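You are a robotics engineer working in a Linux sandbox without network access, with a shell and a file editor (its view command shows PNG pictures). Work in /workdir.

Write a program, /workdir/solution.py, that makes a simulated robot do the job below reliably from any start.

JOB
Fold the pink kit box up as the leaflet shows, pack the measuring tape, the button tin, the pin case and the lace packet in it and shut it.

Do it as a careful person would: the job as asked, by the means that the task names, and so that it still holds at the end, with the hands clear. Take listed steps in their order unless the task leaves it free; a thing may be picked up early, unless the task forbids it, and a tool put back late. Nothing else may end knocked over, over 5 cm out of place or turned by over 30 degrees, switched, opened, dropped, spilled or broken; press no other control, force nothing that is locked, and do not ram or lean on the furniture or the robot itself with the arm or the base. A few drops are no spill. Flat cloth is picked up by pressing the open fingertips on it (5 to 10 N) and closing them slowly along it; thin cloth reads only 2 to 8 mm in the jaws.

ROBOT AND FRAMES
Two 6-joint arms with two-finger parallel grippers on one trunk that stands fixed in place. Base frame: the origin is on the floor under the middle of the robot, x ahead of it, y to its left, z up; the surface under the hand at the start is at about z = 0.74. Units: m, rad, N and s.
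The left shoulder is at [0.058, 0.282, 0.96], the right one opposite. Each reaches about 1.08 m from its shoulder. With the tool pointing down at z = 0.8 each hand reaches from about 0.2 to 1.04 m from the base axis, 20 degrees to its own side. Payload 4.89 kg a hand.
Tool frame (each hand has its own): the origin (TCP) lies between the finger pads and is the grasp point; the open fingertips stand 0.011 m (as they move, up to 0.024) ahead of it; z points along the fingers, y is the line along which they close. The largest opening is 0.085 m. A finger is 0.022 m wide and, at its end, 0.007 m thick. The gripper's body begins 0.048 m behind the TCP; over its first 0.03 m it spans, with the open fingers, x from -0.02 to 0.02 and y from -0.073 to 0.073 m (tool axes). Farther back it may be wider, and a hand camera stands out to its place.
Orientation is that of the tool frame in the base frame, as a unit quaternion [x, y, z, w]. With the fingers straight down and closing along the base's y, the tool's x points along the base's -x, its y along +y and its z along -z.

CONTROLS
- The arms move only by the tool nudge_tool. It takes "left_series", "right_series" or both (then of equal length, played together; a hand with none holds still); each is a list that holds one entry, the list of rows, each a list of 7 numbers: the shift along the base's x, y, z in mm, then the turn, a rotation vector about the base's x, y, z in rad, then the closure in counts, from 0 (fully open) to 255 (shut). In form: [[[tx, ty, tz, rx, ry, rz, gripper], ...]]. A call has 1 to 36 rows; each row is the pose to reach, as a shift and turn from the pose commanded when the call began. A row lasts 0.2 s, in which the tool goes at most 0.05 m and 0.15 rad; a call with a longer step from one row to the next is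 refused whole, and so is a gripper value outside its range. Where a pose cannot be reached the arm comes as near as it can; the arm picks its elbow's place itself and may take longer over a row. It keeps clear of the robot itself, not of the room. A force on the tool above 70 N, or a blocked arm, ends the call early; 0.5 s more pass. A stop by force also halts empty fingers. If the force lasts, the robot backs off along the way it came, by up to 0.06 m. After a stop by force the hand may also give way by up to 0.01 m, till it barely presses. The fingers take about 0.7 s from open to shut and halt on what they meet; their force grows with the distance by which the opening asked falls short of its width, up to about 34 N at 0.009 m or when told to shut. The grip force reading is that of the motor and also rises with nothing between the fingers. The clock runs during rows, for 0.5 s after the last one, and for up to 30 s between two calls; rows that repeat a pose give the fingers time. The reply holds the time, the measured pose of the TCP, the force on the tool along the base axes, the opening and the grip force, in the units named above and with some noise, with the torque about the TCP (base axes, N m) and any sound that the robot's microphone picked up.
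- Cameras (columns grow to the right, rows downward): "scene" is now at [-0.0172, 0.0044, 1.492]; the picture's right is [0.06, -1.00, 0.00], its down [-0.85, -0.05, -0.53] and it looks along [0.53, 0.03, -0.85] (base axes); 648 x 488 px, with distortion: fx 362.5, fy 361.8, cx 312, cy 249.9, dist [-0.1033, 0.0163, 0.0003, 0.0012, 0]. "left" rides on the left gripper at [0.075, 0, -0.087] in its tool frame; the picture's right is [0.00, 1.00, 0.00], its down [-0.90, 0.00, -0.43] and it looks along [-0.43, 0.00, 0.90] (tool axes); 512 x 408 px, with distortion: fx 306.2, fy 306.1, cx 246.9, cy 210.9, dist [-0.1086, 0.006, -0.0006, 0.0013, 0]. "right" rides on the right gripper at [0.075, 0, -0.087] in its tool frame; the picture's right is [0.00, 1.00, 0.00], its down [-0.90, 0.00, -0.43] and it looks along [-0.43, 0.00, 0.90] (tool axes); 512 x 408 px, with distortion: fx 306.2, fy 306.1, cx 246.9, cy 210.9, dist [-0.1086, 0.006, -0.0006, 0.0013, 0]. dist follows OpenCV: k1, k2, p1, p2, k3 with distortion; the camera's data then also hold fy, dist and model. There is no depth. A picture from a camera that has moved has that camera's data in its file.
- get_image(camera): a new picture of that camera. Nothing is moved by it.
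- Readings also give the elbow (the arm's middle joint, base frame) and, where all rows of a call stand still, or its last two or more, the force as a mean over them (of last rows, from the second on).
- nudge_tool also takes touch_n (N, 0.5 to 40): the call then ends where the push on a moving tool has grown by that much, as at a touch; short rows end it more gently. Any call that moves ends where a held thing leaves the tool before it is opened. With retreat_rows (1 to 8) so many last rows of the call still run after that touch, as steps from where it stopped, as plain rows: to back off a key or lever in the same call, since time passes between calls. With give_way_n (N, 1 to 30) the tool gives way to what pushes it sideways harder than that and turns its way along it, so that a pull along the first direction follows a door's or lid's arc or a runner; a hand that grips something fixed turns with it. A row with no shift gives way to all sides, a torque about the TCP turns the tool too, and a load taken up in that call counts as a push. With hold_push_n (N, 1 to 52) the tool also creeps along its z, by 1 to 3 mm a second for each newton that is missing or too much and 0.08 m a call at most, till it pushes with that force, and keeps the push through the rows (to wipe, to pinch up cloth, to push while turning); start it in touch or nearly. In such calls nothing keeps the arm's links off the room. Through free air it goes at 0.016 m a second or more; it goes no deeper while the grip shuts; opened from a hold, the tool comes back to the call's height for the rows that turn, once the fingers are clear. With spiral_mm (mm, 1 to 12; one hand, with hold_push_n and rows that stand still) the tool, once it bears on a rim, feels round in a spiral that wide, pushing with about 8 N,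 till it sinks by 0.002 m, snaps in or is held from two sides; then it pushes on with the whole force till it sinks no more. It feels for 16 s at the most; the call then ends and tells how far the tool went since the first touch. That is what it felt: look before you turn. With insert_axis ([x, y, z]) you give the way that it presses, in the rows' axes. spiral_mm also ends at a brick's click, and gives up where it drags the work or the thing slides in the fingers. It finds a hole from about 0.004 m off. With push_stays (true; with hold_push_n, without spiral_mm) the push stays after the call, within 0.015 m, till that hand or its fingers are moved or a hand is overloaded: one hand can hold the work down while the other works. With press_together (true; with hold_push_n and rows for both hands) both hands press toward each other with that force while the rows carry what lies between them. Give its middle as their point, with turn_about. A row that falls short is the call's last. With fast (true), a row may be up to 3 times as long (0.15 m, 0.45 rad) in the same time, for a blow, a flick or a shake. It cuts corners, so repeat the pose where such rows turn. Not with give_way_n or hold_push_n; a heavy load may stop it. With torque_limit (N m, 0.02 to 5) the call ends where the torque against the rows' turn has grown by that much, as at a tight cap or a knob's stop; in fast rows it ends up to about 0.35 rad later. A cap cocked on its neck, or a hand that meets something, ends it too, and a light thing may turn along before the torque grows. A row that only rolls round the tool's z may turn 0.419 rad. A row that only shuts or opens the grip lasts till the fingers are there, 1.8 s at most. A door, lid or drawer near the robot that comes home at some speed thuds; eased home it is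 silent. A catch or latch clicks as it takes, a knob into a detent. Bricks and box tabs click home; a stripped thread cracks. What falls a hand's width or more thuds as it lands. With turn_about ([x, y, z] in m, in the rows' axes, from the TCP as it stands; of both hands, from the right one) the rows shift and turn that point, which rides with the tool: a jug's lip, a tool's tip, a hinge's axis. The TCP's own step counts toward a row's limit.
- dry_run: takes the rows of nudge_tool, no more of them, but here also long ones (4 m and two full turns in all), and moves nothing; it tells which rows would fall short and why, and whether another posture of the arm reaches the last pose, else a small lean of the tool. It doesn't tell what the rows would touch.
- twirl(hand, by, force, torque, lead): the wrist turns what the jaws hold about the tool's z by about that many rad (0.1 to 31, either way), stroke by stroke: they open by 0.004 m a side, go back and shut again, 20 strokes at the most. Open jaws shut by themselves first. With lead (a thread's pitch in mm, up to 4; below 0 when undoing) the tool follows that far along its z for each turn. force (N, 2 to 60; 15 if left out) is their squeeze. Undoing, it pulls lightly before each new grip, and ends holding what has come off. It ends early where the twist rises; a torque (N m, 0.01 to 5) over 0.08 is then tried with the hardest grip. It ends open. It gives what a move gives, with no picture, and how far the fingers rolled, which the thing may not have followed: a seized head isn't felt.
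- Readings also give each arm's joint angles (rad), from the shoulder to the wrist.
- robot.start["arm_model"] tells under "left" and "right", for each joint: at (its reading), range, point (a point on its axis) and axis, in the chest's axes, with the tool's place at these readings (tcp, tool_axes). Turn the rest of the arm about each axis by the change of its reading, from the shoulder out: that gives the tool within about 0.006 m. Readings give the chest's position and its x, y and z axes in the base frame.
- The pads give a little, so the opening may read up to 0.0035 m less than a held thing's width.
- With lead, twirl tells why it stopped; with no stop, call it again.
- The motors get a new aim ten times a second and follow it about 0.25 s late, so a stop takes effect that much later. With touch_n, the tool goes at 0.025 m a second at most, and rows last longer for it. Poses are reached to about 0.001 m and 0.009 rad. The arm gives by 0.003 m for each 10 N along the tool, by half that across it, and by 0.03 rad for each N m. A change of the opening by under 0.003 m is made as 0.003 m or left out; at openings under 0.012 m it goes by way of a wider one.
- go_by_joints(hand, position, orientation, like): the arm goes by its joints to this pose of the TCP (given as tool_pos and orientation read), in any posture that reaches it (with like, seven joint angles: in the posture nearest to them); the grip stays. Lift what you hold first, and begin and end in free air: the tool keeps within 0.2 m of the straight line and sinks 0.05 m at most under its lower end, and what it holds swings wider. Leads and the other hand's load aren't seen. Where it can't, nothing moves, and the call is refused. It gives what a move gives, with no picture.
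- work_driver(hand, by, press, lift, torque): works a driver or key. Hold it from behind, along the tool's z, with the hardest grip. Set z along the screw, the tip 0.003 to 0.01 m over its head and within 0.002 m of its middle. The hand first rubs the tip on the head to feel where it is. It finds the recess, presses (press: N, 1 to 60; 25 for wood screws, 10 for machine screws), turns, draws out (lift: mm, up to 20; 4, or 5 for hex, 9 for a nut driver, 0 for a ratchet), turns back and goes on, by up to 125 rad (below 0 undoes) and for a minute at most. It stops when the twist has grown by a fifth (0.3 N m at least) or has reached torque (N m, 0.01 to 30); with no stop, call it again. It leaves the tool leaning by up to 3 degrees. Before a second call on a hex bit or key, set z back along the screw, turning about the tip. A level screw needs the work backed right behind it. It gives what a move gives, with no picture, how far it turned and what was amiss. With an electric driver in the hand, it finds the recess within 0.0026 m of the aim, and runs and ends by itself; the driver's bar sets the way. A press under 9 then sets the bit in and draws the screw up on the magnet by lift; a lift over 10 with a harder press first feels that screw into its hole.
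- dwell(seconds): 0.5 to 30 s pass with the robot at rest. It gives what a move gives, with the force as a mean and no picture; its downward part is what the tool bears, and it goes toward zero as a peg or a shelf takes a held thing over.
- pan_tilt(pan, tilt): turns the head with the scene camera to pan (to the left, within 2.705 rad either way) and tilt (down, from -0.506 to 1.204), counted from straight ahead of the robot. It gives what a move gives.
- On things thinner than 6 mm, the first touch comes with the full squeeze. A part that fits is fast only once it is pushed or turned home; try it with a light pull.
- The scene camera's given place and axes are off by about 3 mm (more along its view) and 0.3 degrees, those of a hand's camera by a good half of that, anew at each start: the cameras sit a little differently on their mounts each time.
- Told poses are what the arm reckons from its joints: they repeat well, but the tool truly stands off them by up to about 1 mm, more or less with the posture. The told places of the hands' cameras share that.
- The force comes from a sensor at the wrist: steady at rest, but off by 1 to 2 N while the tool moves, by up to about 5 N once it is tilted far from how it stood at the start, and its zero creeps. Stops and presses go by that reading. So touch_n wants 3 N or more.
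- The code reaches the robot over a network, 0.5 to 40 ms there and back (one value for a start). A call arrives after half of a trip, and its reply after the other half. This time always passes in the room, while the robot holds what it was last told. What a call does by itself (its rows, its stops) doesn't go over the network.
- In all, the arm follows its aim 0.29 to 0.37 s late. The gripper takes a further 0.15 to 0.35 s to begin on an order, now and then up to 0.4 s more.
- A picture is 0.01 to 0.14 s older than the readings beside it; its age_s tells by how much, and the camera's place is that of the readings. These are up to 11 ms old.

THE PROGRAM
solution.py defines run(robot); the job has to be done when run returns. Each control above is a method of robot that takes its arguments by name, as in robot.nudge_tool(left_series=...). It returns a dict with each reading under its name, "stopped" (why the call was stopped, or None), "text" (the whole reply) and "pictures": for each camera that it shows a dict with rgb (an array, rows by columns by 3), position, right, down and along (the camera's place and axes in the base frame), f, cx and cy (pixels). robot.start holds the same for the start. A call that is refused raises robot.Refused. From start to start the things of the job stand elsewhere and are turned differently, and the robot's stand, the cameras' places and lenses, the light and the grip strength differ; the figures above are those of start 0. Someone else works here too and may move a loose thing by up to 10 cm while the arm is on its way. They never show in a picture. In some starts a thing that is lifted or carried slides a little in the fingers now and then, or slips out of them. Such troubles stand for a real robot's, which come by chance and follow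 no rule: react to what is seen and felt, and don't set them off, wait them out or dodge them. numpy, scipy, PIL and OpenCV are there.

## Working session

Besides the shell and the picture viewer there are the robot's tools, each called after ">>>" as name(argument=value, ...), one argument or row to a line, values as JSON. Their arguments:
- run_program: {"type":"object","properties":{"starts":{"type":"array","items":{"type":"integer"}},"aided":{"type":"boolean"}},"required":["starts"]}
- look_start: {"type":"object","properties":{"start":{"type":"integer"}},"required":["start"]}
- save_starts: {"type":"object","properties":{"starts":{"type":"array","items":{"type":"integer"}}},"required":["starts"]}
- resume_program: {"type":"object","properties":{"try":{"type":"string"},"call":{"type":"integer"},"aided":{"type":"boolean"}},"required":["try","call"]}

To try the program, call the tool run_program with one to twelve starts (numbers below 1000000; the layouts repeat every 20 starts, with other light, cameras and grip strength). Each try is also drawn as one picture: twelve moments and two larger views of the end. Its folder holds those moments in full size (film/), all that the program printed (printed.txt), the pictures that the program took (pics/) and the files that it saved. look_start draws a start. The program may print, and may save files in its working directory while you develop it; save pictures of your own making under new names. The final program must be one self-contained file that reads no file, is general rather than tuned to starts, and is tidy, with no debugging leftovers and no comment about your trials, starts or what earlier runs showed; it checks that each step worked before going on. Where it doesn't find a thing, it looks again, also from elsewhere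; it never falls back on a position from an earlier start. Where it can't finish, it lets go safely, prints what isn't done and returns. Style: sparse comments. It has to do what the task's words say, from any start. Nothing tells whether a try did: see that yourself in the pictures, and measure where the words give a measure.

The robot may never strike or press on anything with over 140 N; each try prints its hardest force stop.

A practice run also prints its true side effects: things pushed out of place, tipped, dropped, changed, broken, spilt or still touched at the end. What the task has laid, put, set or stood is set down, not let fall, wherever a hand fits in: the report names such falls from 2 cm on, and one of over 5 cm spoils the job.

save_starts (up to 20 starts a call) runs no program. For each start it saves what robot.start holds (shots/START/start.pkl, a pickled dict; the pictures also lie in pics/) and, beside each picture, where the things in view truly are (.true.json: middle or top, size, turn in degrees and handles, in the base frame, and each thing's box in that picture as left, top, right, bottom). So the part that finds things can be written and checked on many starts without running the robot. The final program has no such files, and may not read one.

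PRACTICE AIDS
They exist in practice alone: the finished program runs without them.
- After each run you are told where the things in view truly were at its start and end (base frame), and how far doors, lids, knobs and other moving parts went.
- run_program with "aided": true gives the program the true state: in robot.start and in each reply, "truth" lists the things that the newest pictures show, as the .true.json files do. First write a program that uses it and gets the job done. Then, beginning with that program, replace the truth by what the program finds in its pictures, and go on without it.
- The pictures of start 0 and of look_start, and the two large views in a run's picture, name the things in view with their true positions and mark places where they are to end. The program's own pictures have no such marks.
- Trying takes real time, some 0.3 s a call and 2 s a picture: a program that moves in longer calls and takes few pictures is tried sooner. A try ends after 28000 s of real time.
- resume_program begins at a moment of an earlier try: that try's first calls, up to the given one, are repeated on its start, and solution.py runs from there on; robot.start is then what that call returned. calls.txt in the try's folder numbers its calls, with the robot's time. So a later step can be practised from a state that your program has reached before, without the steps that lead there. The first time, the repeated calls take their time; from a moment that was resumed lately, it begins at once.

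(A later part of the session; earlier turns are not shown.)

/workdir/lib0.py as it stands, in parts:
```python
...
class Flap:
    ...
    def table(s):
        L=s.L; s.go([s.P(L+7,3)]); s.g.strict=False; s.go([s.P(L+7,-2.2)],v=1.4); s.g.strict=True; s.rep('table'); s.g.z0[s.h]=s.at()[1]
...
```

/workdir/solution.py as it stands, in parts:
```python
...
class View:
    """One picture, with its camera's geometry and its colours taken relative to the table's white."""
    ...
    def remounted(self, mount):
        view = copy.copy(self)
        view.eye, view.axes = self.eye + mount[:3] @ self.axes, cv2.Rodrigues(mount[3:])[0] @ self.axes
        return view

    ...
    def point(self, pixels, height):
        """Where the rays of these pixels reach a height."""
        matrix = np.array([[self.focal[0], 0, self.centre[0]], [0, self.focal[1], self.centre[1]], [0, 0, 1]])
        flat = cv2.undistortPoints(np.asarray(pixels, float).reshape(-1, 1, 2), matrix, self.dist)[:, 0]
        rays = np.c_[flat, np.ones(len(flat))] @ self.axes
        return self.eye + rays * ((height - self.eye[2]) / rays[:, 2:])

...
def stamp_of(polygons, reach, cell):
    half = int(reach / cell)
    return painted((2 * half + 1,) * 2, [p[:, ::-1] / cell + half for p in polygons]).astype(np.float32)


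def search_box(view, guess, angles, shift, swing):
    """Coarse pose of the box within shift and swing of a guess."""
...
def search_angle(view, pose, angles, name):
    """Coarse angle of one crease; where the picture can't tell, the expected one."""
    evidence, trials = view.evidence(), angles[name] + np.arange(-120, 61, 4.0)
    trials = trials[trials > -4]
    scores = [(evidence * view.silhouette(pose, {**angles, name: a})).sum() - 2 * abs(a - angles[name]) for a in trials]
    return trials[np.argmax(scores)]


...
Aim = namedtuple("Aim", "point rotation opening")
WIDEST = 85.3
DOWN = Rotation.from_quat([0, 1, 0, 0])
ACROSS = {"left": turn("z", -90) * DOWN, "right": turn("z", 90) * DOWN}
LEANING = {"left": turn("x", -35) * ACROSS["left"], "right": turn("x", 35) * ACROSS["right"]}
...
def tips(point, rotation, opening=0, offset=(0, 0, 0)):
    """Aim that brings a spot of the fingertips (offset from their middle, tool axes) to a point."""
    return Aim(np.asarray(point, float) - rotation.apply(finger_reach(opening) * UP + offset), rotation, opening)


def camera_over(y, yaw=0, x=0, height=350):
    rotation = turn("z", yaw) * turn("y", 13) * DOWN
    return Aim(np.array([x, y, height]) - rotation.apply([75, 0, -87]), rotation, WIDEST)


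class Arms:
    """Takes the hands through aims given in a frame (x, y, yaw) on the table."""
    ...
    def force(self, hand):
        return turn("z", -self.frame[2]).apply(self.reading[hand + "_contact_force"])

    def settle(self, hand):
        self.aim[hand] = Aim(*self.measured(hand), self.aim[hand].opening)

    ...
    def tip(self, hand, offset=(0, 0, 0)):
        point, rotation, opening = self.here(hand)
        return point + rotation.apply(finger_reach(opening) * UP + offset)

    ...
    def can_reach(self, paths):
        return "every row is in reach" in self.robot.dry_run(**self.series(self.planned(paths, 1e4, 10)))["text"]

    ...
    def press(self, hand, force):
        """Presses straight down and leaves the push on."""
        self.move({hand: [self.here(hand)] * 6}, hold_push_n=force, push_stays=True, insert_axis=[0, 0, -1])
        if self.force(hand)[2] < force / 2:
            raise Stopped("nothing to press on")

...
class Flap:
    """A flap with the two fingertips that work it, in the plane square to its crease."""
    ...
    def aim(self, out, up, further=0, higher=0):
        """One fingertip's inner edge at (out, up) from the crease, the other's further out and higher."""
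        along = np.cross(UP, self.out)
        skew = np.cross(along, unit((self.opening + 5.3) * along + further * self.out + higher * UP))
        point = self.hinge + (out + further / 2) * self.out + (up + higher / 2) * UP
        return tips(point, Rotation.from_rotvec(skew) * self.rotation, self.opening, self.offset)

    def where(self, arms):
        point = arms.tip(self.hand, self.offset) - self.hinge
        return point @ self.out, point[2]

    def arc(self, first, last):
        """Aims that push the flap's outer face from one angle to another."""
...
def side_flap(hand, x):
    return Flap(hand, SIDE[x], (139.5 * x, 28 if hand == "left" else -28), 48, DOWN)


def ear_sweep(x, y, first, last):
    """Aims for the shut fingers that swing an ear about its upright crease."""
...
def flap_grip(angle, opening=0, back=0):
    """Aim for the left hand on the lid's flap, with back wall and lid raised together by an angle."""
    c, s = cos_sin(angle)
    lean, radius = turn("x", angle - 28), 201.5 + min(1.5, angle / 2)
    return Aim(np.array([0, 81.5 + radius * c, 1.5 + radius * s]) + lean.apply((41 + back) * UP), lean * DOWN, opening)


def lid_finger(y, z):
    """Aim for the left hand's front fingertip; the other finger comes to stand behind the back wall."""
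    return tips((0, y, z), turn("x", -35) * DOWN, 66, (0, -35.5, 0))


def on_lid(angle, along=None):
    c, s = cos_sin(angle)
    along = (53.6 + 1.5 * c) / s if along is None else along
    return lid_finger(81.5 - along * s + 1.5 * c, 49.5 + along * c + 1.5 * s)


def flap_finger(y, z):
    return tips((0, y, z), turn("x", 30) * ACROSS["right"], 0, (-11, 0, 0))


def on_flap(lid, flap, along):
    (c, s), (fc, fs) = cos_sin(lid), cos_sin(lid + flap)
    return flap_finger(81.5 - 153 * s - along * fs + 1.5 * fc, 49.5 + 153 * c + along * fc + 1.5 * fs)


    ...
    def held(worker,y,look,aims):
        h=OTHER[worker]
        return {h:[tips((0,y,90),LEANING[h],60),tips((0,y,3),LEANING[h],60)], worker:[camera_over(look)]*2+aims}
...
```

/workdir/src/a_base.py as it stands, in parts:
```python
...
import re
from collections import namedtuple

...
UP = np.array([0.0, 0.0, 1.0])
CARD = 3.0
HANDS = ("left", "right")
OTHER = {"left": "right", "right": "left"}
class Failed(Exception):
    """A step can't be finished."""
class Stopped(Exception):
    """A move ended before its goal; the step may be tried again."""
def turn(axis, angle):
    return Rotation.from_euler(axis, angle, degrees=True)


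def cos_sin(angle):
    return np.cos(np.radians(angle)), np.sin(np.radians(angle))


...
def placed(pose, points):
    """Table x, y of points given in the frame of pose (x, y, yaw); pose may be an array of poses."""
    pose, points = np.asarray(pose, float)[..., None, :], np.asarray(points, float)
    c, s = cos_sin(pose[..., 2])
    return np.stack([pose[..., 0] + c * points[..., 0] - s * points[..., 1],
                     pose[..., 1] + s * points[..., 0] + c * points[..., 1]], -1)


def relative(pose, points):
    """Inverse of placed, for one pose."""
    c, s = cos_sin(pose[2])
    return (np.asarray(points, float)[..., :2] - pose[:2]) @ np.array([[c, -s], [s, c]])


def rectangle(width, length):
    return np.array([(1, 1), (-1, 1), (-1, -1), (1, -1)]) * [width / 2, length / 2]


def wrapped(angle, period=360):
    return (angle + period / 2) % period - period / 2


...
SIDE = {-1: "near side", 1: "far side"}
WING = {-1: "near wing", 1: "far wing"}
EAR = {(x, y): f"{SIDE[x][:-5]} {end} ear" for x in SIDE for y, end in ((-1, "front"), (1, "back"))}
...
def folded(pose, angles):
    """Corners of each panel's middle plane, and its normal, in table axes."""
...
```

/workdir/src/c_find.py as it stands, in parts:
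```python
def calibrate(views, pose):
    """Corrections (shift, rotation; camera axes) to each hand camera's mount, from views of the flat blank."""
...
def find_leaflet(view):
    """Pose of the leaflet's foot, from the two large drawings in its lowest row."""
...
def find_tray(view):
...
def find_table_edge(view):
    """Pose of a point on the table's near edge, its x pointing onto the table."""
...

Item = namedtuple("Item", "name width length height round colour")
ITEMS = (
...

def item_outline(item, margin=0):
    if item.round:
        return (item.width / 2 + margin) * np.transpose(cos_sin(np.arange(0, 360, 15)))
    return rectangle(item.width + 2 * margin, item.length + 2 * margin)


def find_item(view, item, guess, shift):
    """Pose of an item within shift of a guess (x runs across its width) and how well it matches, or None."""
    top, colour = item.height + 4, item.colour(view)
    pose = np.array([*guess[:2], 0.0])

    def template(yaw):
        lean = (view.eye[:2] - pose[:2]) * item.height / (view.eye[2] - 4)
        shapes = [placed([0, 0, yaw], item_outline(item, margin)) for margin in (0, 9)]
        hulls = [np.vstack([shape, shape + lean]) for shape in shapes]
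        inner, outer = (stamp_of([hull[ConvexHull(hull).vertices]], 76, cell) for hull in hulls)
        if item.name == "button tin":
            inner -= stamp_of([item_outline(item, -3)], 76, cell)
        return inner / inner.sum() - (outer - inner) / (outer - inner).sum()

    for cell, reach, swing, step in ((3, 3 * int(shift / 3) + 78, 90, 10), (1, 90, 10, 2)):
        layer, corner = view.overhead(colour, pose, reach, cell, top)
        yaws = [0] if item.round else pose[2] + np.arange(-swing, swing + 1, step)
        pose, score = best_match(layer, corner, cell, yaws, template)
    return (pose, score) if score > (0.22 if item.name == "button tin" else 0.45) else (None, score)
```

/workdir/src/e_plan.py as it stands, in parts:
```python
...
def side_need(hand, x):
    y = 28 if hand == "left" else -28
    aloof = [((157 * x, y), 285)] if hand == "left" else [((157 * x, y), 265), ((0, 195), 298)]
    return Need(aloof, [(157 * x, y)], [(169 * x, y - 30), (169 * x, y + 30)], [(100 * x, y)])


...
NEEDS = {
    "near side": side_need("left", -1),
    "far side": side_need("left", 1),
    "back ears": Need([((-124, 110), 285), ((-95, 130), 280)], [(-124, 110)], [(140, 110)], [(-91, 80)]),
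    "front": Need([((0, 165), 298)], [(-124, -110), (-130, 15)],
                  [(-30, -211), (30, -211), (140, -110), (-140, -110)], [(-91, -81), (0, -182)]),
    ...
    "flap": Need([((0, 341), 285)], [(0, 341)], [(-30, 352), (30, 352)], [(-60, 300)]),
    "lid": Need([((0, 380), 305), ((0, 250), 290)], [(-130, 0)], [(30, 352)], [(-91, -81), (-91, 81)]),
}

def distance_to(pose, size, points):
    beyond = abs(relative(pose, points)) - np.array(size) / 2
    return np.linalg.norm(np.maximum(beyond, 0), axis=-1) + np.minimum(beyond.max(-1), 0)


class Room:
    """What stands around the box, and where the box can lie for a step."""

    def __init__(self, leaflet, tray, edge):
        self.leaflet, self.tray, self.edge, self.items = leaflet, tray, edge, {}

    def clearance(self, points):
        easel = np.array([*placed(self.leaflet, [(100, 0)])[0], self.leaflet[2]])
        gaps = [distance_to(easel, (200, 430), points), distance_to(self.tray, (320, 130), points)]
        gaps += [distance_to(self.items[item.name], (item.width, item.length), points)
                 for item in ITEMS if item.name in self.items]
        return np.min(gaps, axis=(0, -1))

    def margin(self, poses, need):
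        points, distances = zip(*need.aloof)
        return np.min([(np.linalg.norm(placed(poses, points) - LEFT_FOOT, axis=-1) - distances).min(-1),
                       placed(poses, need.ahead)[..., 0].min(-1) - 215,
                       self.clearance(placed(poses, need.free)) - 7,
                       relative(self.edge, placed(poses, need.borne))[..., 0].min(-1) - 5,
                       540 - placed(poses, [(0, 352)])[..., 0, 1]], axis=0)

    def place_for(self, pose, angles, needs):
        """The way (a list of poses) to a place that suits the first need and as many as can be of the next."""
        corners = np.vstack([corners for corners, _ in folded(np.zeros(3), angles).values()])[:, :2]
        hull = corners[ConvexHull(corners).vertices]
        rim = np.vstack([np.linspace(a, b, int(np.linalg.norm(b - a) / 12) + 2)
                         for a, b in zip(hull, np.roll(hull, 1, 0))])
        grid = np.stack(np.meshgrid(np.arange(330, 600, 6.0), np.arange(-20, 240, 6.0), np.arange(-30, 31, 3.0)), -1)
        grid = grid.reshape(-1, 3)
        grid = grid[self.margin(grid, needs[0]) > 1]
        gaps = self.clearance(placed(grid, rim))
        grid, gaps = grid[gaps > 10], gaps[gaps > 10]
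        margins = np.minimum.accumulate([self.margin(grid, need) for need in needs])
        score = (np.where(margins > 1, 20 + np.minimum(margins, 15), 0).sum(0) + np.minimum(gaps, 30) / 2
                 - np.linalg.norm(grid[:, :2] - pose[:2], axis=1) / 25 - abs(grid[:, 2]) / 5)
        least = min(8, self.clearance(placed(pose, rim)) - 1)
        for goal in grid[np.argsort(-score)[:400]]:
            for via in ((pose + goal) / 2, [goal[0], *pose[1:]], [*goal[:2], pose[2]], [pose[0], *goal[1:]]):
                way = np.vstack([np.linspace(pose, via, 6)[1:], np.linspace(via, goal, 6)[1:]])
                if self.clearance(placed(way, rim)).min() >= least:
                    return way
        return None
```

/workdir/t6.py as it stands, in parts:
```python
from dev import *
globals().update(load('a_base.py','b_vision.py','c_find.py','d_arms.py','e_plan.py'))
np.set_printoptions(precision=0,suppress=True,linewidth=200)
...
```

```bash
cd /workdir/src && python - <<'E'
s=open('e_plan.py').read()
s=s.replace("540 - placed(poses, [(0, 352)])[..., 0, 1]], axis=0)","560 - placed(poses, need.free)[..., 1].max(-1)], axis=0)")
s=s.replace("[(-130, 0)], [(30, 352)], [(-91, -81), (-91, 81)]),","[(-130, 0)],\n                [(30, 352), (-25, -155), (25, -155)], [(-91, -81), (-91, 81)]),")
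s=s.replace("grid = grid[self.margin(grid, needs[0]) > 1]","grid = grid[(self.margin(grid, needs[0]) > 1) & (placed(grid, [(0, 323)])[:, 0, 1] < 510)]")
s=s.replace("""        gaps += [distance_to(self.items[item.name], (item.width, item.length), points)
                 for item in ITEMS if item.name in self.items]
""","""        gaps += [distance_to_item(item, pose, points) for item, pose in self.items.items() if item not in self.packed]
""")
s=s.replace("self.leaflet, self.tray, self.edge, self.items = leaflet, tray, edge, {}","self.leaflet, self.tray, self.edge = leaflet, tray, edge\n        self.items, self.packed = {}, set()")
s=s.replace('''class Room:''','''def distance_to_item(item, pose, points):
    if item.round:
        return np.linalg.norm(points - pose[:2], axis=-1) - item.width / 2
    return distance_to(pose, (item.width, item.length), points)


def finger_marks(opening):
    """Points round the two fingertips, closing along x."""
    return np.array([(x * (opening / 2 + depth), y) for x in (-1, 1) for depth in (0, 9) for y in (-11, 0, 11)])


class Room:''')
s=s.rstrip('\n')+'''

    def gap_to_others(self, item, points):
        gaps = [distance_to_item(other, pose, points).min(-1) for other, pose in self.items.items() if other != item]
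        return np.min([np.full(points.shape[:-2], 50.0), *gaps], axis=0)

    def grasp_for(self, item, box):
        """Yaw of the closing line, width between the fingers and their clearance, for the best grasp."""
        pose = self.items[item]
        if item.round:
            options = [(box[2] + extra, item.width) for extra in range(-90, 90, 15)]
        else:
            options = [(pose[2], item.width), (pose[2] + 90, item.length)]
        rated = []
        for yaw, width in options:
            yaw = wrapped(yaw + 30, 180) - 30
            marks = placed([*pose[:2], yaw], finger_marks(min(width + 14, WIDEST)))
            gap = min(self.gap_to_others(item, marks), abs(distance_to(box, (180, 152), marks)).min() - 8)
            rated.append((min(gap, 8) - abs(yaw - box[2]) / 40 - 6 * (width > item.width), yaw, width, gap))
        return max(rated)[1:]

    def spot_for(self, item, box, width):
        """A free spot on the box's floor (box frame) as near as can be to the item's own."""
        length = item.width + item.length - width
        outline = item_outline(item) if item.round else rectangle(width, length)
        outline = np.vstack([outline, (outline + np.roll(outline, 1, 0)) / 2, [(0, 0)], finger_marks(width + 8)])
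        reach = 61 - width / 2
        spots = np.stack(np.meshgrid(np.arange(-reach, reach + 1, 2), np.arange(length / 2 - 63, 71 - length / 2)), -1)
        spots = spots.reshape(-1, 2)
        gaps = self.gap_to_others(item, placed(box, spots[:, None] + outline))
        best = np.argmax(10 * np.minimum(gaps, 5) - np.linalg.norm(spots - item.spot, axis=1))
        return spots[best] if gaps[best] > 0 else None


'''
open('e_plan.py','w').write(s)
s=open('c_find.py').read()
a=s.index('Item = namedtuple'); b=s.index('def item_outline')
s=s[:a]+'''Item = namedtuple("Item", "name width length height round spot colour")
ITEMS = (
    Item("lace packet", 42, 72, 17, False, (-36, -25), lambda v: (v.red < -0.18) & (v.blue < -0.1)),
    Item("pin case", 40, 62, 18, False, (36, -28), lambda v: (v.red > 0.55) & (v.blue < 0.15) & (v.blue > -0.5)),
    Item("button tin", 48, 48, 20, True, (-35, 41), lambda v: np.clip((v.blue - v.red - 0.2) / 0.3, 0, 1)),
    Item("measuring tape", 50, 50, 17, True, (35, 37), lambda v: (v.blue < -0.6) & (v.red > 0.05) & (v.red < 0.6)),
)


'''+s[b:]
s=s.replace('def find_item(view, item, guess, shift):','def find_item(view, item, guess, shift, foot=4):').replace('top, colour = item.height + 4,','top, colour = item.height + foot,').replace('(view.eye[2] - 4)','(view.eye[2] - foot)')
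s=s.replace('''            inner -= stamp_of([item_outline(item, -3)], 76, cell)
        return inner / inner.sum() - (outer - inner)''','''            inner -= stamp_of([item_outline(item, -3)], 76, cell)
        return inner / inner.sum() - 1.5 * (outer - inner)''')
open('c_find.py','w').write(s)
E
cat > f_job.py <<'E'
# ---------------------------------------------------------------- the job

class Job:
    def __init__(self, robot):
        self.robot, self.arms, self.room = robot, Arms(robot), None
        self.mounts = dict.fromkeys((*HANDS, "scene"), np.zeros(6))
        self.angles, self.slack, self.unsure = {}, {}, []
        self.held = None
        self.todo = ["first side", "second side", "back ears", "front ears", "front wall", "near wing", "far wing",
                     "flap", "raise lid", *(item.name for item in ITEMS), "shut lid"]

    @property
    def pose(self):
        return self.arms.frame

    # -- looking

    def view(self, camera):
        return View(self.robot.get_image(camera=camera)["pictures"][camera]).remounted(self.mounts[camera])

    def expect(self, name, angle, slack):
        self.angles[name], self.slack[name] = angle, slack
        self.unsure.append(name)

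    def locate(self, view, shift=128):
        """Updates the box's pose and crease angles from a picture; tells whether it was found."""
        pose, angles = search_box(view, self.pose, self.angles, shift, 30), dict(self.angles)
        for name in self.unsure:
            angles[name] = search_angle(view, pose, angles, name)
        if self.unsure:
            pose = search_box(view, pose, angles, 16, 4)
        pose, angles, agreeing = fit_box(view, pose, angles, self.slack)
        if agreeing < 25:
            return False
        self.arms.frame, self.angles, self.unsure = pose, angles, []
        return True

    def look(self, hand, y, **viewpoint):
        """Finds the box with a hand's camera, from above its point (0, y)."""
        for attempt in range(3):
            before = self.pose
            self.arms.move({hand: [self.risen(hand), camera_over(y, **viewpoint)]}, wait=1)
            if not self.locate(self.view(hand)):
                self.withdraw()
                self.locate(self.view("scene"), 280)
            elif np.linalg.norm(self.pose[:2] - before[:2]) < 25 or self.held:
                return
        raise Stopped("the box can't be made out")

    def survey(self):
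        """Finds the blank and all around it, and corrects the cameras' mounts on the blank."""
        view = View(self.robot.start["pictures"]["scene"])
        for pan, tilt in ((0.1, 1.0), (0.3, 0.9), (-0.1, 1.1), None):
            pose, _, agreeing = fit_box(view, search_box(view, np.array([470.0, 130, 0]), {}, 280, 80), {}, {})
            if agreeing > 120 and all(find(view) is not None for find in (find_leaflet, find_tray, find_table_edge)):
                break
            if pan is None:
                raise Failed("the blank, the leaflet or the tray isn't to be seen")
            self.arms.move({hand: [Aim(np.array([500, y, 330]), DOWN, WIDEST)] for hand, y in zip(HANDS, (620, -560))})
            self.robot.pan_tilt(pan=pan, tilt=tilt)
            view = self.view("scene")
        self.arms.frame = pose
        for _ in range(3):
            views = []
            for hand, y, yaws in (("right", -10, (0, 80)), ("left", 60, (-70, 70, 0))):
                self.withdraw(OTHER[hand])
                for yaw in yaws:
                    self.arms.move({hand: [camera_over(y, yaw)]}, wait=1)
                    views.append((hand, self.view(hand)))
            mounts = self.locate(views[-1][1]) and calibrate(views, self.pose)
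            if mounts:
                self.mounts.update(mounts)
                self.locate(views[-1][1].remounted(mounts["left"]))
                break
        offset = self.pose[:2] - pose[:2]
        if np.linalg.norm(offset) < 20:
            self.mounts["scene"] = np.r_[view.axes[:, :2] @ offset, 0, 0, 0]
        view = view.remounted(self.mounts["scene"])
        self.room = Room(find_leaflet(view), find_tray(view), find_table_edge(view))
        self.note_items(view, 280)

    def note_items(self, view, shift):
        seen = {item: find_item(view, item, self.room.items.get(item, self.room.tray), shift)[0] for item in ITEMS}
        seen = {item: pose for item, pose in seen.items() if pose is not None}
        self.room.items.update(seen)
        return seen

    # -- hands

    def risen(self, hand):
        tops = [corners[:, 2].max() for corners, _ in folded(self.pose, self.angles).values()]
        return self.arms.risen(hand, max(90, max(tops) + 25 if hand == "left" else 0))

    def withdraw(self, *hands):
        """Lifts the hands off the box and takes them to their own sides."""
        paths = {}
        for hand in hands or HANDS:
            spot = [max(self.pose[0], 470), self.pose[1] + (290 if hand == "left" else -290)]
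            aside = Aim(np.array([*relative(self.pose, spot), 250]), turn("z", -self.pose[2]) * DOWN, WIDEST)
            paths[hand] = [self.risen(hand), aside]
            if self.held and self.held[0] == hand:
                self.held = None
                self.arms.settle(hand)
        self.arms.move(paths)

    def hold(self, hand, y, force=40):
        """Holds the blank down at (0, y) with one hand, while the other's camera finds it."""
        if self.held == (hand, y):
            return
        worker, opening = OTHER[hand], 60 if hand == "right" else 50
        above = y + (70 if worker == "left" else -70)
        self.withdraw()
        self.arms.move({hand: [tips((0, y, 90), LEANING[hand], opening)], worker: [camera_over(above)]}, wait=1)
        before = self.pose
        if not self.locate(self.view(worker)) or np.linalg.norm(self.pose[:2] - before[:2]) > 15:
            raise Stopped("the box isn't where it was")
        self.arms.move({hand: [tips((0, y, z), LEANING[hand], opening) for z in (90, 12)]})
        self.held = hand, y
        self.arms.press(hand, force)
        before = self.pose
        if not self.locate(self.view(worker)) or np.linalg.norm(self.pose[:2] - before[:2]) > 8:
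            raise Stopped("the box isn't where it was")

    def make_room(self, *needs):
        """Slides the box by a standing wall to where the coming steps can be done, if need be."""
        margin = self.room.margin(self.pose, NEEDS[needs[0]])
        if margin >= 8:
            return
        way = self.room.place_for(self.pose, self.angles, [NEEDS[name] for name in needs])
        if way is None or self.room.margin(way[-1], NEEDS[needs[0]]) < margin + 4:
            if margin < -2:
                raise Failed(f"no room for the {needs[0]}")
            return
        self.withdraw()
        self.look("left", 30)
        if self.angles.get("inner wall", 0) > 60:
            spot, rotation = np.array([0, -77.5]), DOWN
        else:
            x = min(SIDE, key=lambda x: abs(self.angles.get(SIDE[x], 0) - 90) + 10 * x)
            spot, rotation = np.array([91.5 * x, 0]), ACROSS["right"]
        if np.linalg.norm(way[0, :2] - self.pose[:2]) > np.linalg.norm(way[1, :2] - way[0, :2]) + 12:
            raise Stopped("the box isn't where it was")
        self.arms.move({"left": [camera_over(250)], "right": [tips((*spot, 150), rotation, 44)]})
        grip = tips((*spot, 18), rotation, 44)
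        self.arms.move({"right": [tips((*spot, 90), rotation, 44), grip]})
        self.arms.move({"right": [grip._replace(opening=0)]})
        if self.arms.opening("right") > 14:
            raise Stopped("the wall isn't between the fingers")
        self.arms.move({"right": [Aim(np.array([*relative(self.pose, placed(pose, [spot])[0]), grip.point[2]]),
                                      turn("z", pose[2] - self.pose[2]) * rotation, 0) for pose in way]}, 20, 0.08)
        self.arms.frame = way[-1]
        self.arms.move({"right": [grip._replace(opening=30)]})
        self.withdraw()
        self.look("left", 60)
        if self.room.margin(self.pose, NEEDS[needs[0]]) < -2:
            raise Stopped("the box didn't come along")

    # -- folding

    def feel_table(self, flap):
        """Height of the table as this hand reckons it, from a touch on the card by the crease."""
        self.arms.move({flap.hand: [flap.aim(4, 80), flap.aim(4, CARD + 4)]})
        for depth in (2.2, 4.2, 6.2):
            self.arms.move({flap.hand: [flap.aim(4, CARD - depth)]}, 1.4)
            if self.arms.force(flap.hand)[2] > 2.5:
                return flap.where(self.arms)[1] - CARD
        raise Stopped("no card under the fingers")

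    def lift_edge(self, flap, push=14, top=45):
        """Presses one fingertip against the cut edge, draws the edge up with it, and slips the other under."""
        hand, length, move = flap.hand, flap.length, self.arms.move
        if self.angles.get(flap.name, 0) < 3 or flap.name not in self.heights:
            self.heights[flap.name] = self.feel_table(flap)
            move({hand: [flap.aim(4, 9), flap.aim(length + 7, 9, -3)]})
        else:
            move({hand: [flap.aim(length + 7, 80)]})
        z = self.heights[flap.name] + 1.2
        for _ in range(2):
            move({hand: [flap.aim(length + 7, z + 2, -3)]})
            move({hand: [flap.aim(length + 7, z, -3)]}, 1)
            depth = 5
            while True:
                move({hand: [flap.aim(length + 3 - depth, z, -3)]}, 1.5)
                pressure = self.arms.force(hand) @ flap.out
                if pressure >= push - 3 or depth >= 14:
                    break
                depth += min(4, (push - pressure) / 2)
            if pressure < 5:
                raise Stopped(f"the edge of the {flap.name} isn't felt")
            shift = flap.where(self.arms)[0] - 1.5 - length
            flap.hinge, depth = flap.hinge + shift * flap.out, depth + shift
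            edge = length - depth - 0.5
            aims = [flap.aim(edge + 3.5, z, -3, 3.5), *[flap.aim(edge + 3, z, -3, 7)] * 2,
                    flap.aim(edge, z, 0, 7), *[flap.aim(edge, z, 3, 7)] * 2]
            for angle in np.linspace(8, top, 10)[1:]:
                c, s = cos_sin(angle)
                aims.append(flap.aim(length * c - depth - angle / 40, z + length * s - 6.5,
                                     3 * np.clip((36 - angle) / 12, 0, 1), 7 * np.clip((24 - angle) / 16, 0, 1)))
            move({hand: aims})
            if self.arms.force(hand) @ flap.out > 3:
                return
            move({hand: [flap.aim(length + 7, length * cos_sin(top)[1])]})
        raise Stopped(f"the {flap.name} slips off the fingers")

    def fold(self, flap, peak, dwell, rest, push=14):
        """Folds a flap well past its place, so that it springs back to about the angle rest."""
        hand, start = flap.hand, self.angles.get(flap.name, 0)
        try:
            if start < 35:
                self.lift_edge(flap, push)
            else:
                c, s = cos_sin(min(start, 90))
                self.arms.move({hand: [flap.aim(flap.length * c + 14, z) for z in (80, flap.length * s - 12)]})
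                peak += 8 if start > 0.8 * rest else 0
        finally:
            self.expect(flap.name, rest, 6)
        self.arms.move({hand: flap.arc(91, peak)}, 10, wait=dwell)
        self.arms.move({hand: flap.arc(70, peak)[::-2] + [flap.aim(flap.length * cos_sin(rest)[0] + 24, 80)]}, 20)

    def fold_side(self, hand, x):
        toward = 1 if hand == "left" else -1
        self.hold(OTHER[hand], -45 * toward)
        self.fold(side_flap(hand, x), 159, 26, 87)
        for y in (-1, 1):
            self.angles[EAR[x, y]], self.slack[EAR[x, y]] = -15, 12
        self.look(hand, 25 * toward)
        return self.angles[SIDE[x]] > 80

    def first_side(self):
        options = [(self.room.margin(self.pose, side_need(hand, x)), hand, x) for hand in HANDS for x in SIDE]
        options.sort(key=lambda option: -min(option[0], 10) - 4 * (option[1] == "left") + option[2]
                     - self.angles.get(SIDE[option[2]], 0))
        for margin, hand, x in options:
            flap, toward = side_flap(hand, x), 1 if hand == "left" else -1
            if margin < 8:
                self.withdraw()
                paths = {hand: [camera_over(25 * toward), flap.aim(55, 80), flap.aim(55, 0), flap.aim(-30, 20)],
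                         OTHER[hand]: [tips((0, -45 * toward, z), LEANING[OTHER[hand]], 60) for z in (90, 0)]}
                if margin < -6 or not self.arms.can_reach(paths):
                    continue
            return self.fold_side(hand, x)
        raise Failed("neither side of the blank can be reached")

    def second_side(self):
        x = min(SIDE, key=lambda x: self.angles.get(SIDE[x], 0))
        self.make_room(SIDE[x], "back ears", "front", "near wing", "far wing", "flap", "lid")
        return self.fold_side("left", x)

    def fold_ears(self, hand, y):
        self.hold(OTHER[hand], -45 if hand == "left" else 15)
        for x in (y, -y):
            if self.angles[EAR[x, y]] > 70:
                continue
            sweep = ear_sweep(x, y, -26, 152)
            self.expect(EAR[x, y], 85, 8)
            self.arms.move({hand: [tips((0, 100 * y, 100), DOWN)]})
            self.arms.move({hand: [sweep[0]._replace(point=sweep[0].point + 60 * UP), *sweep]}, 30, wait=8)
            sweep = ear_sweep(x, y, 152, 65)[::2]
            self.arms.move({hand: [*sweep, sweep[-1]._replace(point=sweep[-1].point + 60 * UP)]}, 30)
            if y < 0:
                # The sweep drags the side outward, and the front wall needs it upright.
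                nudge = [tips((x * out, -50, z), DOWN) for out, z in ((116, 70), (116, 32), (101, 32))]
                self.arms.move({hand: nudge}, 25, wait=2)
                self.arms.move({hand: nudge[1::-1]})
        self.look(hand, 25 if hand == "left" else -55)
        return all(self.angles[EAR[x, y]] > 70 for x in SIDE)

    def back_ears(self):
        self.make_room("back ears", "front", "near wing", "far wing", "flap", "lid")
        return self.fold_ears("left", 1)

    def front_ears(self):
        self.make_room("front", "near wing", "far wing", "flap", "lid")
        return self.fold_ears("right", -1)

    def front_wall(self):
        """Raises the front wall, rolls its inner half down over the ears and clicks its tabs into the floor."""
        self.make_room("front", "near wing", "far wing", "flap", "lid")
        self.hold("left", 15)
        wall, move = Flap("right", "front wall", (0, -182), 100.5, ACROSS["right"]), self.arms.move
        try:
            if self.angles.get("front wall", 0) < 30:
                self.lift_edge(wall, 10, 40)
            else:
                move({"right": [wall.aim(105, 120), wall.aim(105, 45), wall.aim(75, 50)]})
        finally:
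            for name in ("front wall", "wall top", "inner wall"):
                self.expect(name, 90, 2)
        wall.opening = 0
        move({"right": [wall.aim(100 * c, 100 * s - 15) for c, s in map(cos_sin, (50, 60, 70, 80, 90))]}, 8)
        roll = ((-25, 86), (-42, 86), (-55, 82), (-62, 70), (-64, 58), (-64, 50), (-63, 42), (-61, 34), (-55, 25),
                (-47, 17), (-42, 17), (-36, 19))
        heard = move({"right": [wall.aim(*point) for point in roll]}, 4)
        # Leaning keeps the fingers' links off the wall's top while the tips push its foot home.
        foot = [tips((0, y, z), turn("x", -10) * ACROSS["right"], 0, (11, 0, 0))
                for y, z in ((-54, 12), (-53, 8), (-84, 8), (-60, 12))]
        heard += move({"right": [wall.aim(-44, 17), *foot[:3]]}, 3)
        heard += move({"right": [foot[3], wall.aim(-45, 70), wall.aim(-14.5, 70), wall.aim(-14.5, 56)]})
        heard += move({"right": [wall.aim(-14.5, 41)]}, 3)
        self.look("right", -55)
        return heard.count("click") >= 2 and all(abs(self.angles[name] - 90) < 12 for name in ("front wall", "wall top"))

    def wing(self, x):
        self.make_room(*(name for name in self.todo if name in WING.values()), "flap", "lid")
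        self.hold("right", 160)
        self.fold(Flap("left", WING[x], (127.5 * x, 230), 40, DOWN), 170, 20, 94)
        self.look("left", 230)
        return self.angles[WING[x]] > 89

    def lid_flap(self):
        """Folds the flap only part way: its spring against the front wall is what keeps the lid shut."""
        self.make_room("flap", "lid")
        self.hold("right", 205)
        self.fold(Flap("left", "flap", (0, 323), 40, ACROSS["left"]), 120, 0, 64, 15)
        self.look("left", 275)
        return self.angles["flap"] > 50

    def raise_lid(self):
        """Bends the back wall's crease by swinging the lid up by its flap, then leaves the lid half open."""
        self.make_room("lid")
        self.hold("right", -10, 30)
        move, start = self.arms.move, max(0, self.angles.get("back wall", 0))
        move({"left": [flap_grip(start, 30, 100), flap_grip(start, 30, 45), flap_grip(start, 30)]})
        move({"left": [flap_grip(start)]})
        self.expect("back wall", 29, 6)
        self.slack["lid"], self.angles["lid"] = 4, 0
        try:
            move({"left": [flap_grip(a) for a in (2, 5, 10, 15, 20, 25, 30, 40, 50, 60, 70, 78, 86) if a > start]}, 20)
            move({"left": [flap_grip(a) for a in (75, 65, 55, 45, 38)]}, 35)
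        finally:
            move({"left": [self.arms.here("left")._replace(opening=30)]})
        move({"left": [flap_grip(38, 30, 45)]})
        self.look("left", 100, height=400)
        return self.angles["back wall"] > 18

    # -- packing

    def over(self, point, yaw, height, opening):
        """Aim for the right hand with its closing line at a yaw on the table."""
        return tips((*relative(self.pose, point), height), turn("z", yaw - self.pose[2]) * ACROSS["right"], opening)

    def spot_item(self, item):
        """Finds an item from close above, and leaves the right hand there."""
        for _ in range(5):
            guess = self.room.items.get(item)
            if guess is not None:
                yaw = self.room.grasp_for(item, self.pose)[0]
                self.arms.move({"right": [self.risen("right"), self.over(guess, yaw, 115, WIDEST)]}, wait=1)
                if item in self.note_items(self.view("right"), 120):
                    if np.linalg.norm(self.room.items[item][:2] - guess[:2]) < 20:
                        return
                    continue
            self.withdraw()
            if item not in self.note_items(self.view("scene"), 300):
                self.arms.move({"right": [camera_over(-110, height=430)]}, wait=1)
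                self.note_items(self.view("right"), 300)
        raise Failed(f"the {item.name} isn't to be seen")

    def is_in_box(self, item):
        outline = relative(self.pose, placed(self.room.items[item], item_outline(item)))
        return bool(np.all(abs(outline - [0, 4]) < [80, 73]))

    def pack(self, item):
        move = self.arms.move
        if self.held:
            self.withdraw()
        self.spot_item(item)
        pose = self.room.items[item]
        yaw, width, gap = self.room.grasp_for(item, self.pose)
        if self.is_in_box(item) and (gap < 0 or np.linalg.norm(relative(self.pose, pose) - item.spot) < 15):
            self.room.packed.add(item)
            return True
        spot = self.room.spot_for(item, self.pose, width)
        if spot is None:
            raise Failed(f"no room left for the {item.name}")
        wide, tight = min(width + 14, WIDEST), width - 9
        grasp = self.over(pose, yaw, 7, width)
        move({"right": [grasp._replace(point=grasp.point + 28 * UP, opening=wide)]})
        if "as much as was asked" in move({"right": [grasp._replace(opening=wide)]}, 5, touch_n=8):
            if self.arms.here("right").point[2] > grasp.point[2] + 5:
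                return False
        move({"right": [self.arms.here("right")._replace(opening=tight)]})
        if abs(self.arms.opening("right") - width + 1.5) > 4.5:
            raise Stopped(f"the {item.name} isn't between the fingers")

        def above(point, height):
            return tips((*point, height), ACROSS["right"], width)._replace(opening=tight)

        here = self.arms.here("right")
        beside = distance_to(np.zeros(3), (183, 163), here.point) > 70 and here.point[1] < -140
        aims = [here._replace(point=here.point + (30 if beside else 62) * UP)]
        aims += [above((spot[0], -140), 69)] if beside else []
        move({"right": [*aims, above(spot, 69)]}, 25, 0.12, wait=1, laden=True)
        if self.arms.opening("right") < width - 6:
            raise Stopped(f"the {item.name} has slipped out")
        in_hand = find_item(self.view("right"), item, placed(self.pose, [spot])[0], 24, 66)[0]
        if in_hand is not None:
            spot = spot - [0, np.clip(relative(self.pose, in_hand)[1] - spot[1], -15, 15)]
        move({"right": [above(spot, 69), above(spot, 30)]}, 20, laden=True)
        move({"right": [above(spot, 2)]}, 3, laden=True, touch_n=4)
        move({"right": [self.arms.here("right")._replace(opening=width + 9)]})
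        self.room.items[item] = np.array([*placed(self.pose, [spot])[0], self.pose[2] + 90 * (width > item.width)])
        self.spot_item(item)
        if self.is_in_box(item):
            self.room.packed.add(item)
        return item in self.room.packed

    # -- shutting

    def shut_lid(self):
        """The left hand brings the lid over and steadies the back wall, while the right tucks the flap in."""
        move = self.arms.move
        self.make_room("lid")
        self.withdraw()
        self.look("left", 60, height=400)
        move({"left": [lid_finger(305, 230), lid_finger(305, 150), lid_finger(295, 65)]})
        move({"right": [flap_finger(-72.5, 100), flap_finger(-72.5, 62)]})
        self.held = "right", -72.5
        self.arms.press("right", 20)
        for name, angle in (("back wall", 88), ("lid", 93), ("flap", 86)):
            self.expect(name, angle, 4)
        move({"left": [lid_finger(84 + 191 * c, 1.5 + 191 * s) for c, s in map(cos_sin, range(20, 81, 10))]
              + [on_lid(0, 120)]}, 25)
        move({"left": [on_lid(15, 105), on_lid(30, 90), on_lid(42, 78), on_lid(52), on_lid(58)]}, 12)
        self.held = None
        self.arms.settle("right")
        move({"right": [flap_finger(-110, 75), flap_finger(-115, 115)]})
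        for lid, flap, along in ((62, 35, 34), (64, 60, 30), (66, 80, 29), (66, 100, 28), (69, 115, 27),
                                 (73, 116, 25), (76, 113, 23), (79, 105, 17)):
            move({"left": [on_lid(lid)], "right": [on_flap(lid, flap, along)]}, 8)
        move({"left": [on_lid(83)], "right": [flap_finger(-90, 70)]}, 8)
        move({"left": [on_lid(92)], "right": [flap_finger(-90, 90)]}, 8)
        move({"left": [lid_finger(50, 130)]})
        self.withdraw()
        self.look("left", 0, x=-110, height=260)
        return abs(self.angles["back wall"] - 90) < 10 and self.angles["back wall"] + self.angles["lid"] > 174

    # -- the whole

    def let_go(self):
        """Opens a grip, if there is one, and takes both hands clear."""
        for hand in HANDS:
            self.arms.settle(hand)
            if self.arms.opening(hand) > self.arms.aim[hand].opening + 1.5:
                self.arms.move({hand: [self.arms.here(hand)._replace(opening=self.arms.opening(hand) + 12)]})
        self.withdraw()

    def attempt(self, name):
        steps = {"first side": self.first_side, "second side": self.second_side, "back ears": self.back_ears,
                 "front ears": self.front_ears, "front wall": self.front_wall, "flap": self.lid_flap,
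                 "raise lid": self.raise_lid, "shut lid": self.shut_lid,
                 **{WING[x]: partial(self.wing, x) for x in WING},
                 **{item.name: partial(self.pack, item) for item in ITEMS}}
        stopped = False
        for _ in range(5):
            try:
                if stopped:
                    self.let_go()
                    self.look("left", 60, height=400)
                stopped = False
                if steps[name]():
                    return
                print(f"{name}: not right yet")
            except Stopped as stop:
                print(f"{name}: {stop}")
                stopped = True
        raise Failed(f"{name} keeps going wrong")

    def work(self):
        while self.todo:
            if self.todo[0] == "near wing" and self.room.margin(self.pose, NEEDS["near wing"]) < 8:
                self.todo.sort(key=lambda name: name != "far wing" or self.room.margin(self.pose, NEEDS[name]) < 8)
            self.attempt(self.todo[0])
            self.todo.pop(0)


def run(robot):
    job = Job(robot)
    try:
        job.survey()
        job.work()
        print("The box is folded, packed and shut.")
    except (Failed, Stopped, robot.Refused) as trouble:
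        print(f"Stopped: {trouble}. Not done: {', '.join(job.todo)}.")
    try:
        job.let_go()
    except (Stopped, robot.Refused) as trouble:
        print(f"The hands couldn't be taken clear: {trouble}")
E
sed -i 's/^from collections import namedtuple/from collections import namedtuple\nfrom functools import partial/' a_base.py
sed -i 's/self.angles, self.slack, self.unsure = {}, {}, \[\]/self.angles, self.slack, self.unsure, self.heights = {}, {}, [], {}/; s/(-0.1, 1.1), None):/(-0.1, 1.1), (None, None)):/' f_job.py
cat > z_dev.py <<'E'


# ---- dev wrapper
import pickle as _pk, base64 as _b64, time as _time, traceback as _tb
np.set_printoptions(precision=1, suppress=True, linewidth=200)
_SHORT={'left side':'near side','right side':'far side','left lid wing':'near wing','right lid wing':'far wing','lid flap':'flap'}
for _a,_b in (('left','near'),('right','far')):
    for _e in ('front','back'): _SHORT[f'{_a} {_e} ear']=f'{_b} {_e} ear'
def _ab(n): return ''.join(w[0] for w in n.split())+('g' if 'wing' in n else '')
class _Spy:
    def __init__(s,robot,n0): s.r=robot; s.start=robot.start; s.Refused=robot.Refused; s.n=n0; s.truth={}; s.t=robot.start['t']; s.pic=None; s.log=open('moves.txt','w')
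    def __getattr__(s,k):
        f=getattr(s.r,k)
        def call(**kw):
            r=f(**kw); s.n+=1; s.t=r.get('t',s.t)
            if k=='get_image':
                s.truth={t['name']:t for t in r.get('truth') or []}; s.pic=r['pictures'][kw['camera']]
                if _SAVE: _pk.dump((s.pic,s.truth),open('v%03d.pkl'%s.n,'wb'))
            elif k=='nudge_tool':
                ex=[l[:110] for l in r['text'].split('\n') if ('stopped' in l or 'heard' in l or 'out of reach' in l) and 'as much as' not in l]
                if ex: s.say('!',ex)
                A=_job.arms; A.reading=r; fr=[x for x in _tb.extract_stack() if x.name not in('move','call','press')][-1]
                T={t['name']:t for t in r.get('truth') or []}
                print(s.n,'%.1f'%s.t,fr.name,*[f"{h[0]}{A.tip(h)} F{A.force(h)} o{A.opening(h):.1f}" for h in HANDS if h+'_series' in kw],
                      *[f"{_ab(_SHORT.get(n[13:],n[13:]))}={t['now']:.0f}" for n,t in T.items() if 'now' in t and n.startswith('pink')],file=s.log,flush=True)
            return r
        return call
    def say(s,*a): print(s.n,'%.0f'%s.t,*a,file=s.log,flush=True); print(s.n,'%.0f'%s.t,*a,file=_out,flush=True)
_out=open('dev.txt','w')
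_locate=Job.locate
def _loc(self,view,shift=128):
    uns=list(self.unsure); pre=(self.pose.copy(),dict(self.angles),dict(self.slack),uns,dict(self.mounts)); ok=_locate(self,view,shift); T=self.robot.truth
    if _SAVE: _pk.dump(pre,open('p%03d.pkl'%self.robot.n,'wb'))
    b=T.get('pink kit box'); err=self.pose-[b['centre'][0]*1000,b['centre'][1]*1000,b['yaw']] if b else ''
    tr={_SHORT.get(n[13:],n[13:]):t['now'] for n,t in T.items() if 'now' in t and n.startswith('pink')}
    self.robot.say('see',ok,_agree[0],self.pose,err,*[f"{_ab(n)}{'*'*(n in uns)}={a:.0f}"+(f"/{tr[n]:.0f}" if n in tr else '') for n,a in self.angles.items() if n in uns or (n in tr and abs(tr[n]-a)>5)])
    return ok
Job.locate=_loc
_fit=fit_box; _agree=[0]
def fit_box(*a):
    r=_fit(*a); _agree[0]=r[2]; return r
_fi=find_item
def find_item(view,item,guess,shift,foot=4):
    p,sc=_fi(view,item,guess,shift,foot); t=_job.robot.truth.get(item.name)
    if item.name==_job.todo[0]: _job.robot.say('item',item.name,p,'%.2f'%sc,(p-[t['centre'][0]*1000,t['centre'][1]*1000,t['yaw']+90],t['centre'][2],t['tilt']) if t and p is not None else '','box',relative(_job.pose,p) if p is not None else '')
    return p,sc
def _state(j):
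    ix=lambda i:ITEMS.index(i); A=j.arms
    return dict(n=j.robot.n,job={k:getattr(j,k) for k in('mounts','angles','slack','unsure','heights','held','todo')},frame=A.frame,aim={h:(a.point,a.rotation.as_quat(),a.opening) for h,a in A.aim.items()},
        room=(j.room.leaflet,j.room.tray,j.room.edge),items={ix(i):p for i,p in j.room.items.items()},packed=[ix(i) for i in j.room.packed])
_attempt=Job.attempt
def _att(self,name):
    self.robot.say('==',name,'real %.0f'%(_time.time()-_T0)); _pk.dump(_state(self),open('state_%s.pkl'%name.replace(' ','_'),'wb'))
    if name==_UNTIL: raise SystemExit
    _attempt(self,name)
Job.attempt=_att
_print=print
def print(*a,**k):
    if 'file' not in k: _job.robot.say('PRINT',*a)
    _print(*a,**k)
_run=run; _Job=Job; _T0=_time.time()
def Job(robot):
    global _job
    _job=_Job(robot)
    if _RESUME:
        s=_pk.loads(_b64.b64decode(_RESUME)); robot.n=s['n']; _job.__dict__.update(s['job']); _job.arms.frame=s['frame']
        _job.arms.aim={h:Aim(p,Rotation.from_quat(q),o) for h,(p,q,o) in s['aim'].items()}
        _job.room=Room(*s['room']); _job.room.items={ITEMS[i]:p for i,p in s['items'].items()}; _job.room.packed={ITEMS[i] for i in s['packed']}
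        _job.survey=lambda:None
    return _job
def run(robot):
    try: _run(_Spy(robot,0))
    except SystemExit: pass
    except Exception: _print(_tb.format_exc()[-1500:])
E
cat > /workdir/build.py <<'E'
import sys,glob,base64,pickle
# usage: build.py final | dev [state.pkl|-] [until]
src=''.join(open(f).read() for f in sorted(glob.glob('/workdir/src/[a-f]_*.py')))
if sys.argv[1]=='dev':
    res=None
    if len(sys.argv)>2 and sys.argv[2]!='-':
        raw=open(sys.argv[2],'rb').read(); res=base64.b64encode(raw).decode(); print('resume at call',pickle.loads(raw)['n'])
    src+=f"\n_RESUME={res!r}\n_UNTIL={(sys.argv[3] if len(sys.argv)>3 else None)!r}\n_SAVE=True\n"+open('/workdir/src/z_dev.py').read()
open('/workdir/solution.py','w').write(src); compile(src,'s','exec')
E
cd /workdir && python build.py dev && python -m pyflakes solution.py 2>/dev/null | head; python t6.py | tail -20
```

```text
0 [22, 77, 83, 64] ('l', -1) fs:77 be:1 f:69 fw:76 [510. 184.   0.] nw:19 f:24 l:24 0.5
1 [20, 33, -11, -11] ('l', -1) fs:33 [432. 148.  18.] be:16 f:15 fw:24 [516.  88.  15.] nw:10 f:83 l:6 0.6
2 [48, 29, 49, 19] ('l', -1) fs:29 be:14 f:32 fw:76 [486. 112.  -3.] nw:16 f:95 l:71 0.4
3 [51, 93, 65, 114] ('l', -1) fs:93 be:43 f:44 nw:3 fw:147 f:66 l:65 0.0
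4 [75, -32, 83, -33] ('l', -1) [402. 100.   0.] fs:21 be:18 f:28 fw:39 [468.  40.   0.] nw:17 f:115 l:36 0.7
5 [13, -10, 32, -14] ('l', -1) [378. 166.   0.] fs:20 [426. 160.  -6.] be:3 f:6 [354. 226. -30.] nw:8 [366. 184.   0.] fw:51 f:24 l:16 1.1
6 [129, 40, 135, 8] ('l', -1) fs:40 be:120 f:2 nw:29 fw:147 f:61 l:25 0.0
7 [31, 2, 70, 10] ('l', -1) fs:2 be:24 f:54 nw:55 [468. 172.   0.] fw:58 f:36 l:36 0.5
8 [-44, 129, -36, -19] ('l', 1) [450. 100. -12.] ns:70 be:41 f:16 nw:17 fw:31 f:109 l:72 0.7
9 [84, 19, 96, -1] ('l', -1) fs:19 be:81 f:3 fw:101 [486.  82.   0.] nw:15 f:126 l:58 0.4
10 [18, -6, 74, -5] ('l', -1) [396. 112. -24.] fs:66 be:25 f:23 nw:14 [396. 112.   0.] fw:71 f:53 l:39 0.7
11 [78, 62, 24, 24] ('l', -1) fs:62 be:52 f:32 fw:33 [504. 148.   0.] nw:16 f:60 l:44 0.4
12 [50, 83, 14, 14] ('l', -1) fs:83 be:45 f:38 fw:21 [486.  82.   0.] nw:15 f:126 l:91 0.4
13 [-32, -7, 19, 8] ('r', -1) [390. 124.  21.] fs:17 be:5 f:4 [456.  16.  18.] nw:11 fw:16 f:16 [438.  88.   0.] l:17 0.9
14 [95, 24, 94, 37] ('l', -1) fs:24 be:40 f:90 nw:88 [522. 148.   0.] fw:44 f:60 l:60 0.6
15 [98, 49, 73, 75] ('l', -1) fs:49 be:51 f:6 nw:144 [516.  94.   0.] fw:64 f:114 l:53 0.6
16 [97, 85, 53, 54] ('l', -1) fs:85 be:122 f:20 nw:10 fw:126 f:19 [570. 106.   0.] l:46 0.2
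17 [-8, 126, 21, 98] ('l', 1) [510. 160.   0.] ns:89 be:63 f:18 nw:20 fw:58 f:48 l:48 0.8
18 [83, 47, 86, 62] ('l', -1) fs:47 be:61 f:70 fw:75 [492.  94.   0.] nw:17 f:114 l:110 0.4
19 [22, 74, -16, -16] ('l', -1) fs:74 [462. 190.  -9.] be:22 f:19 nw:9 fw:6 f:18 l:27 0.3
```

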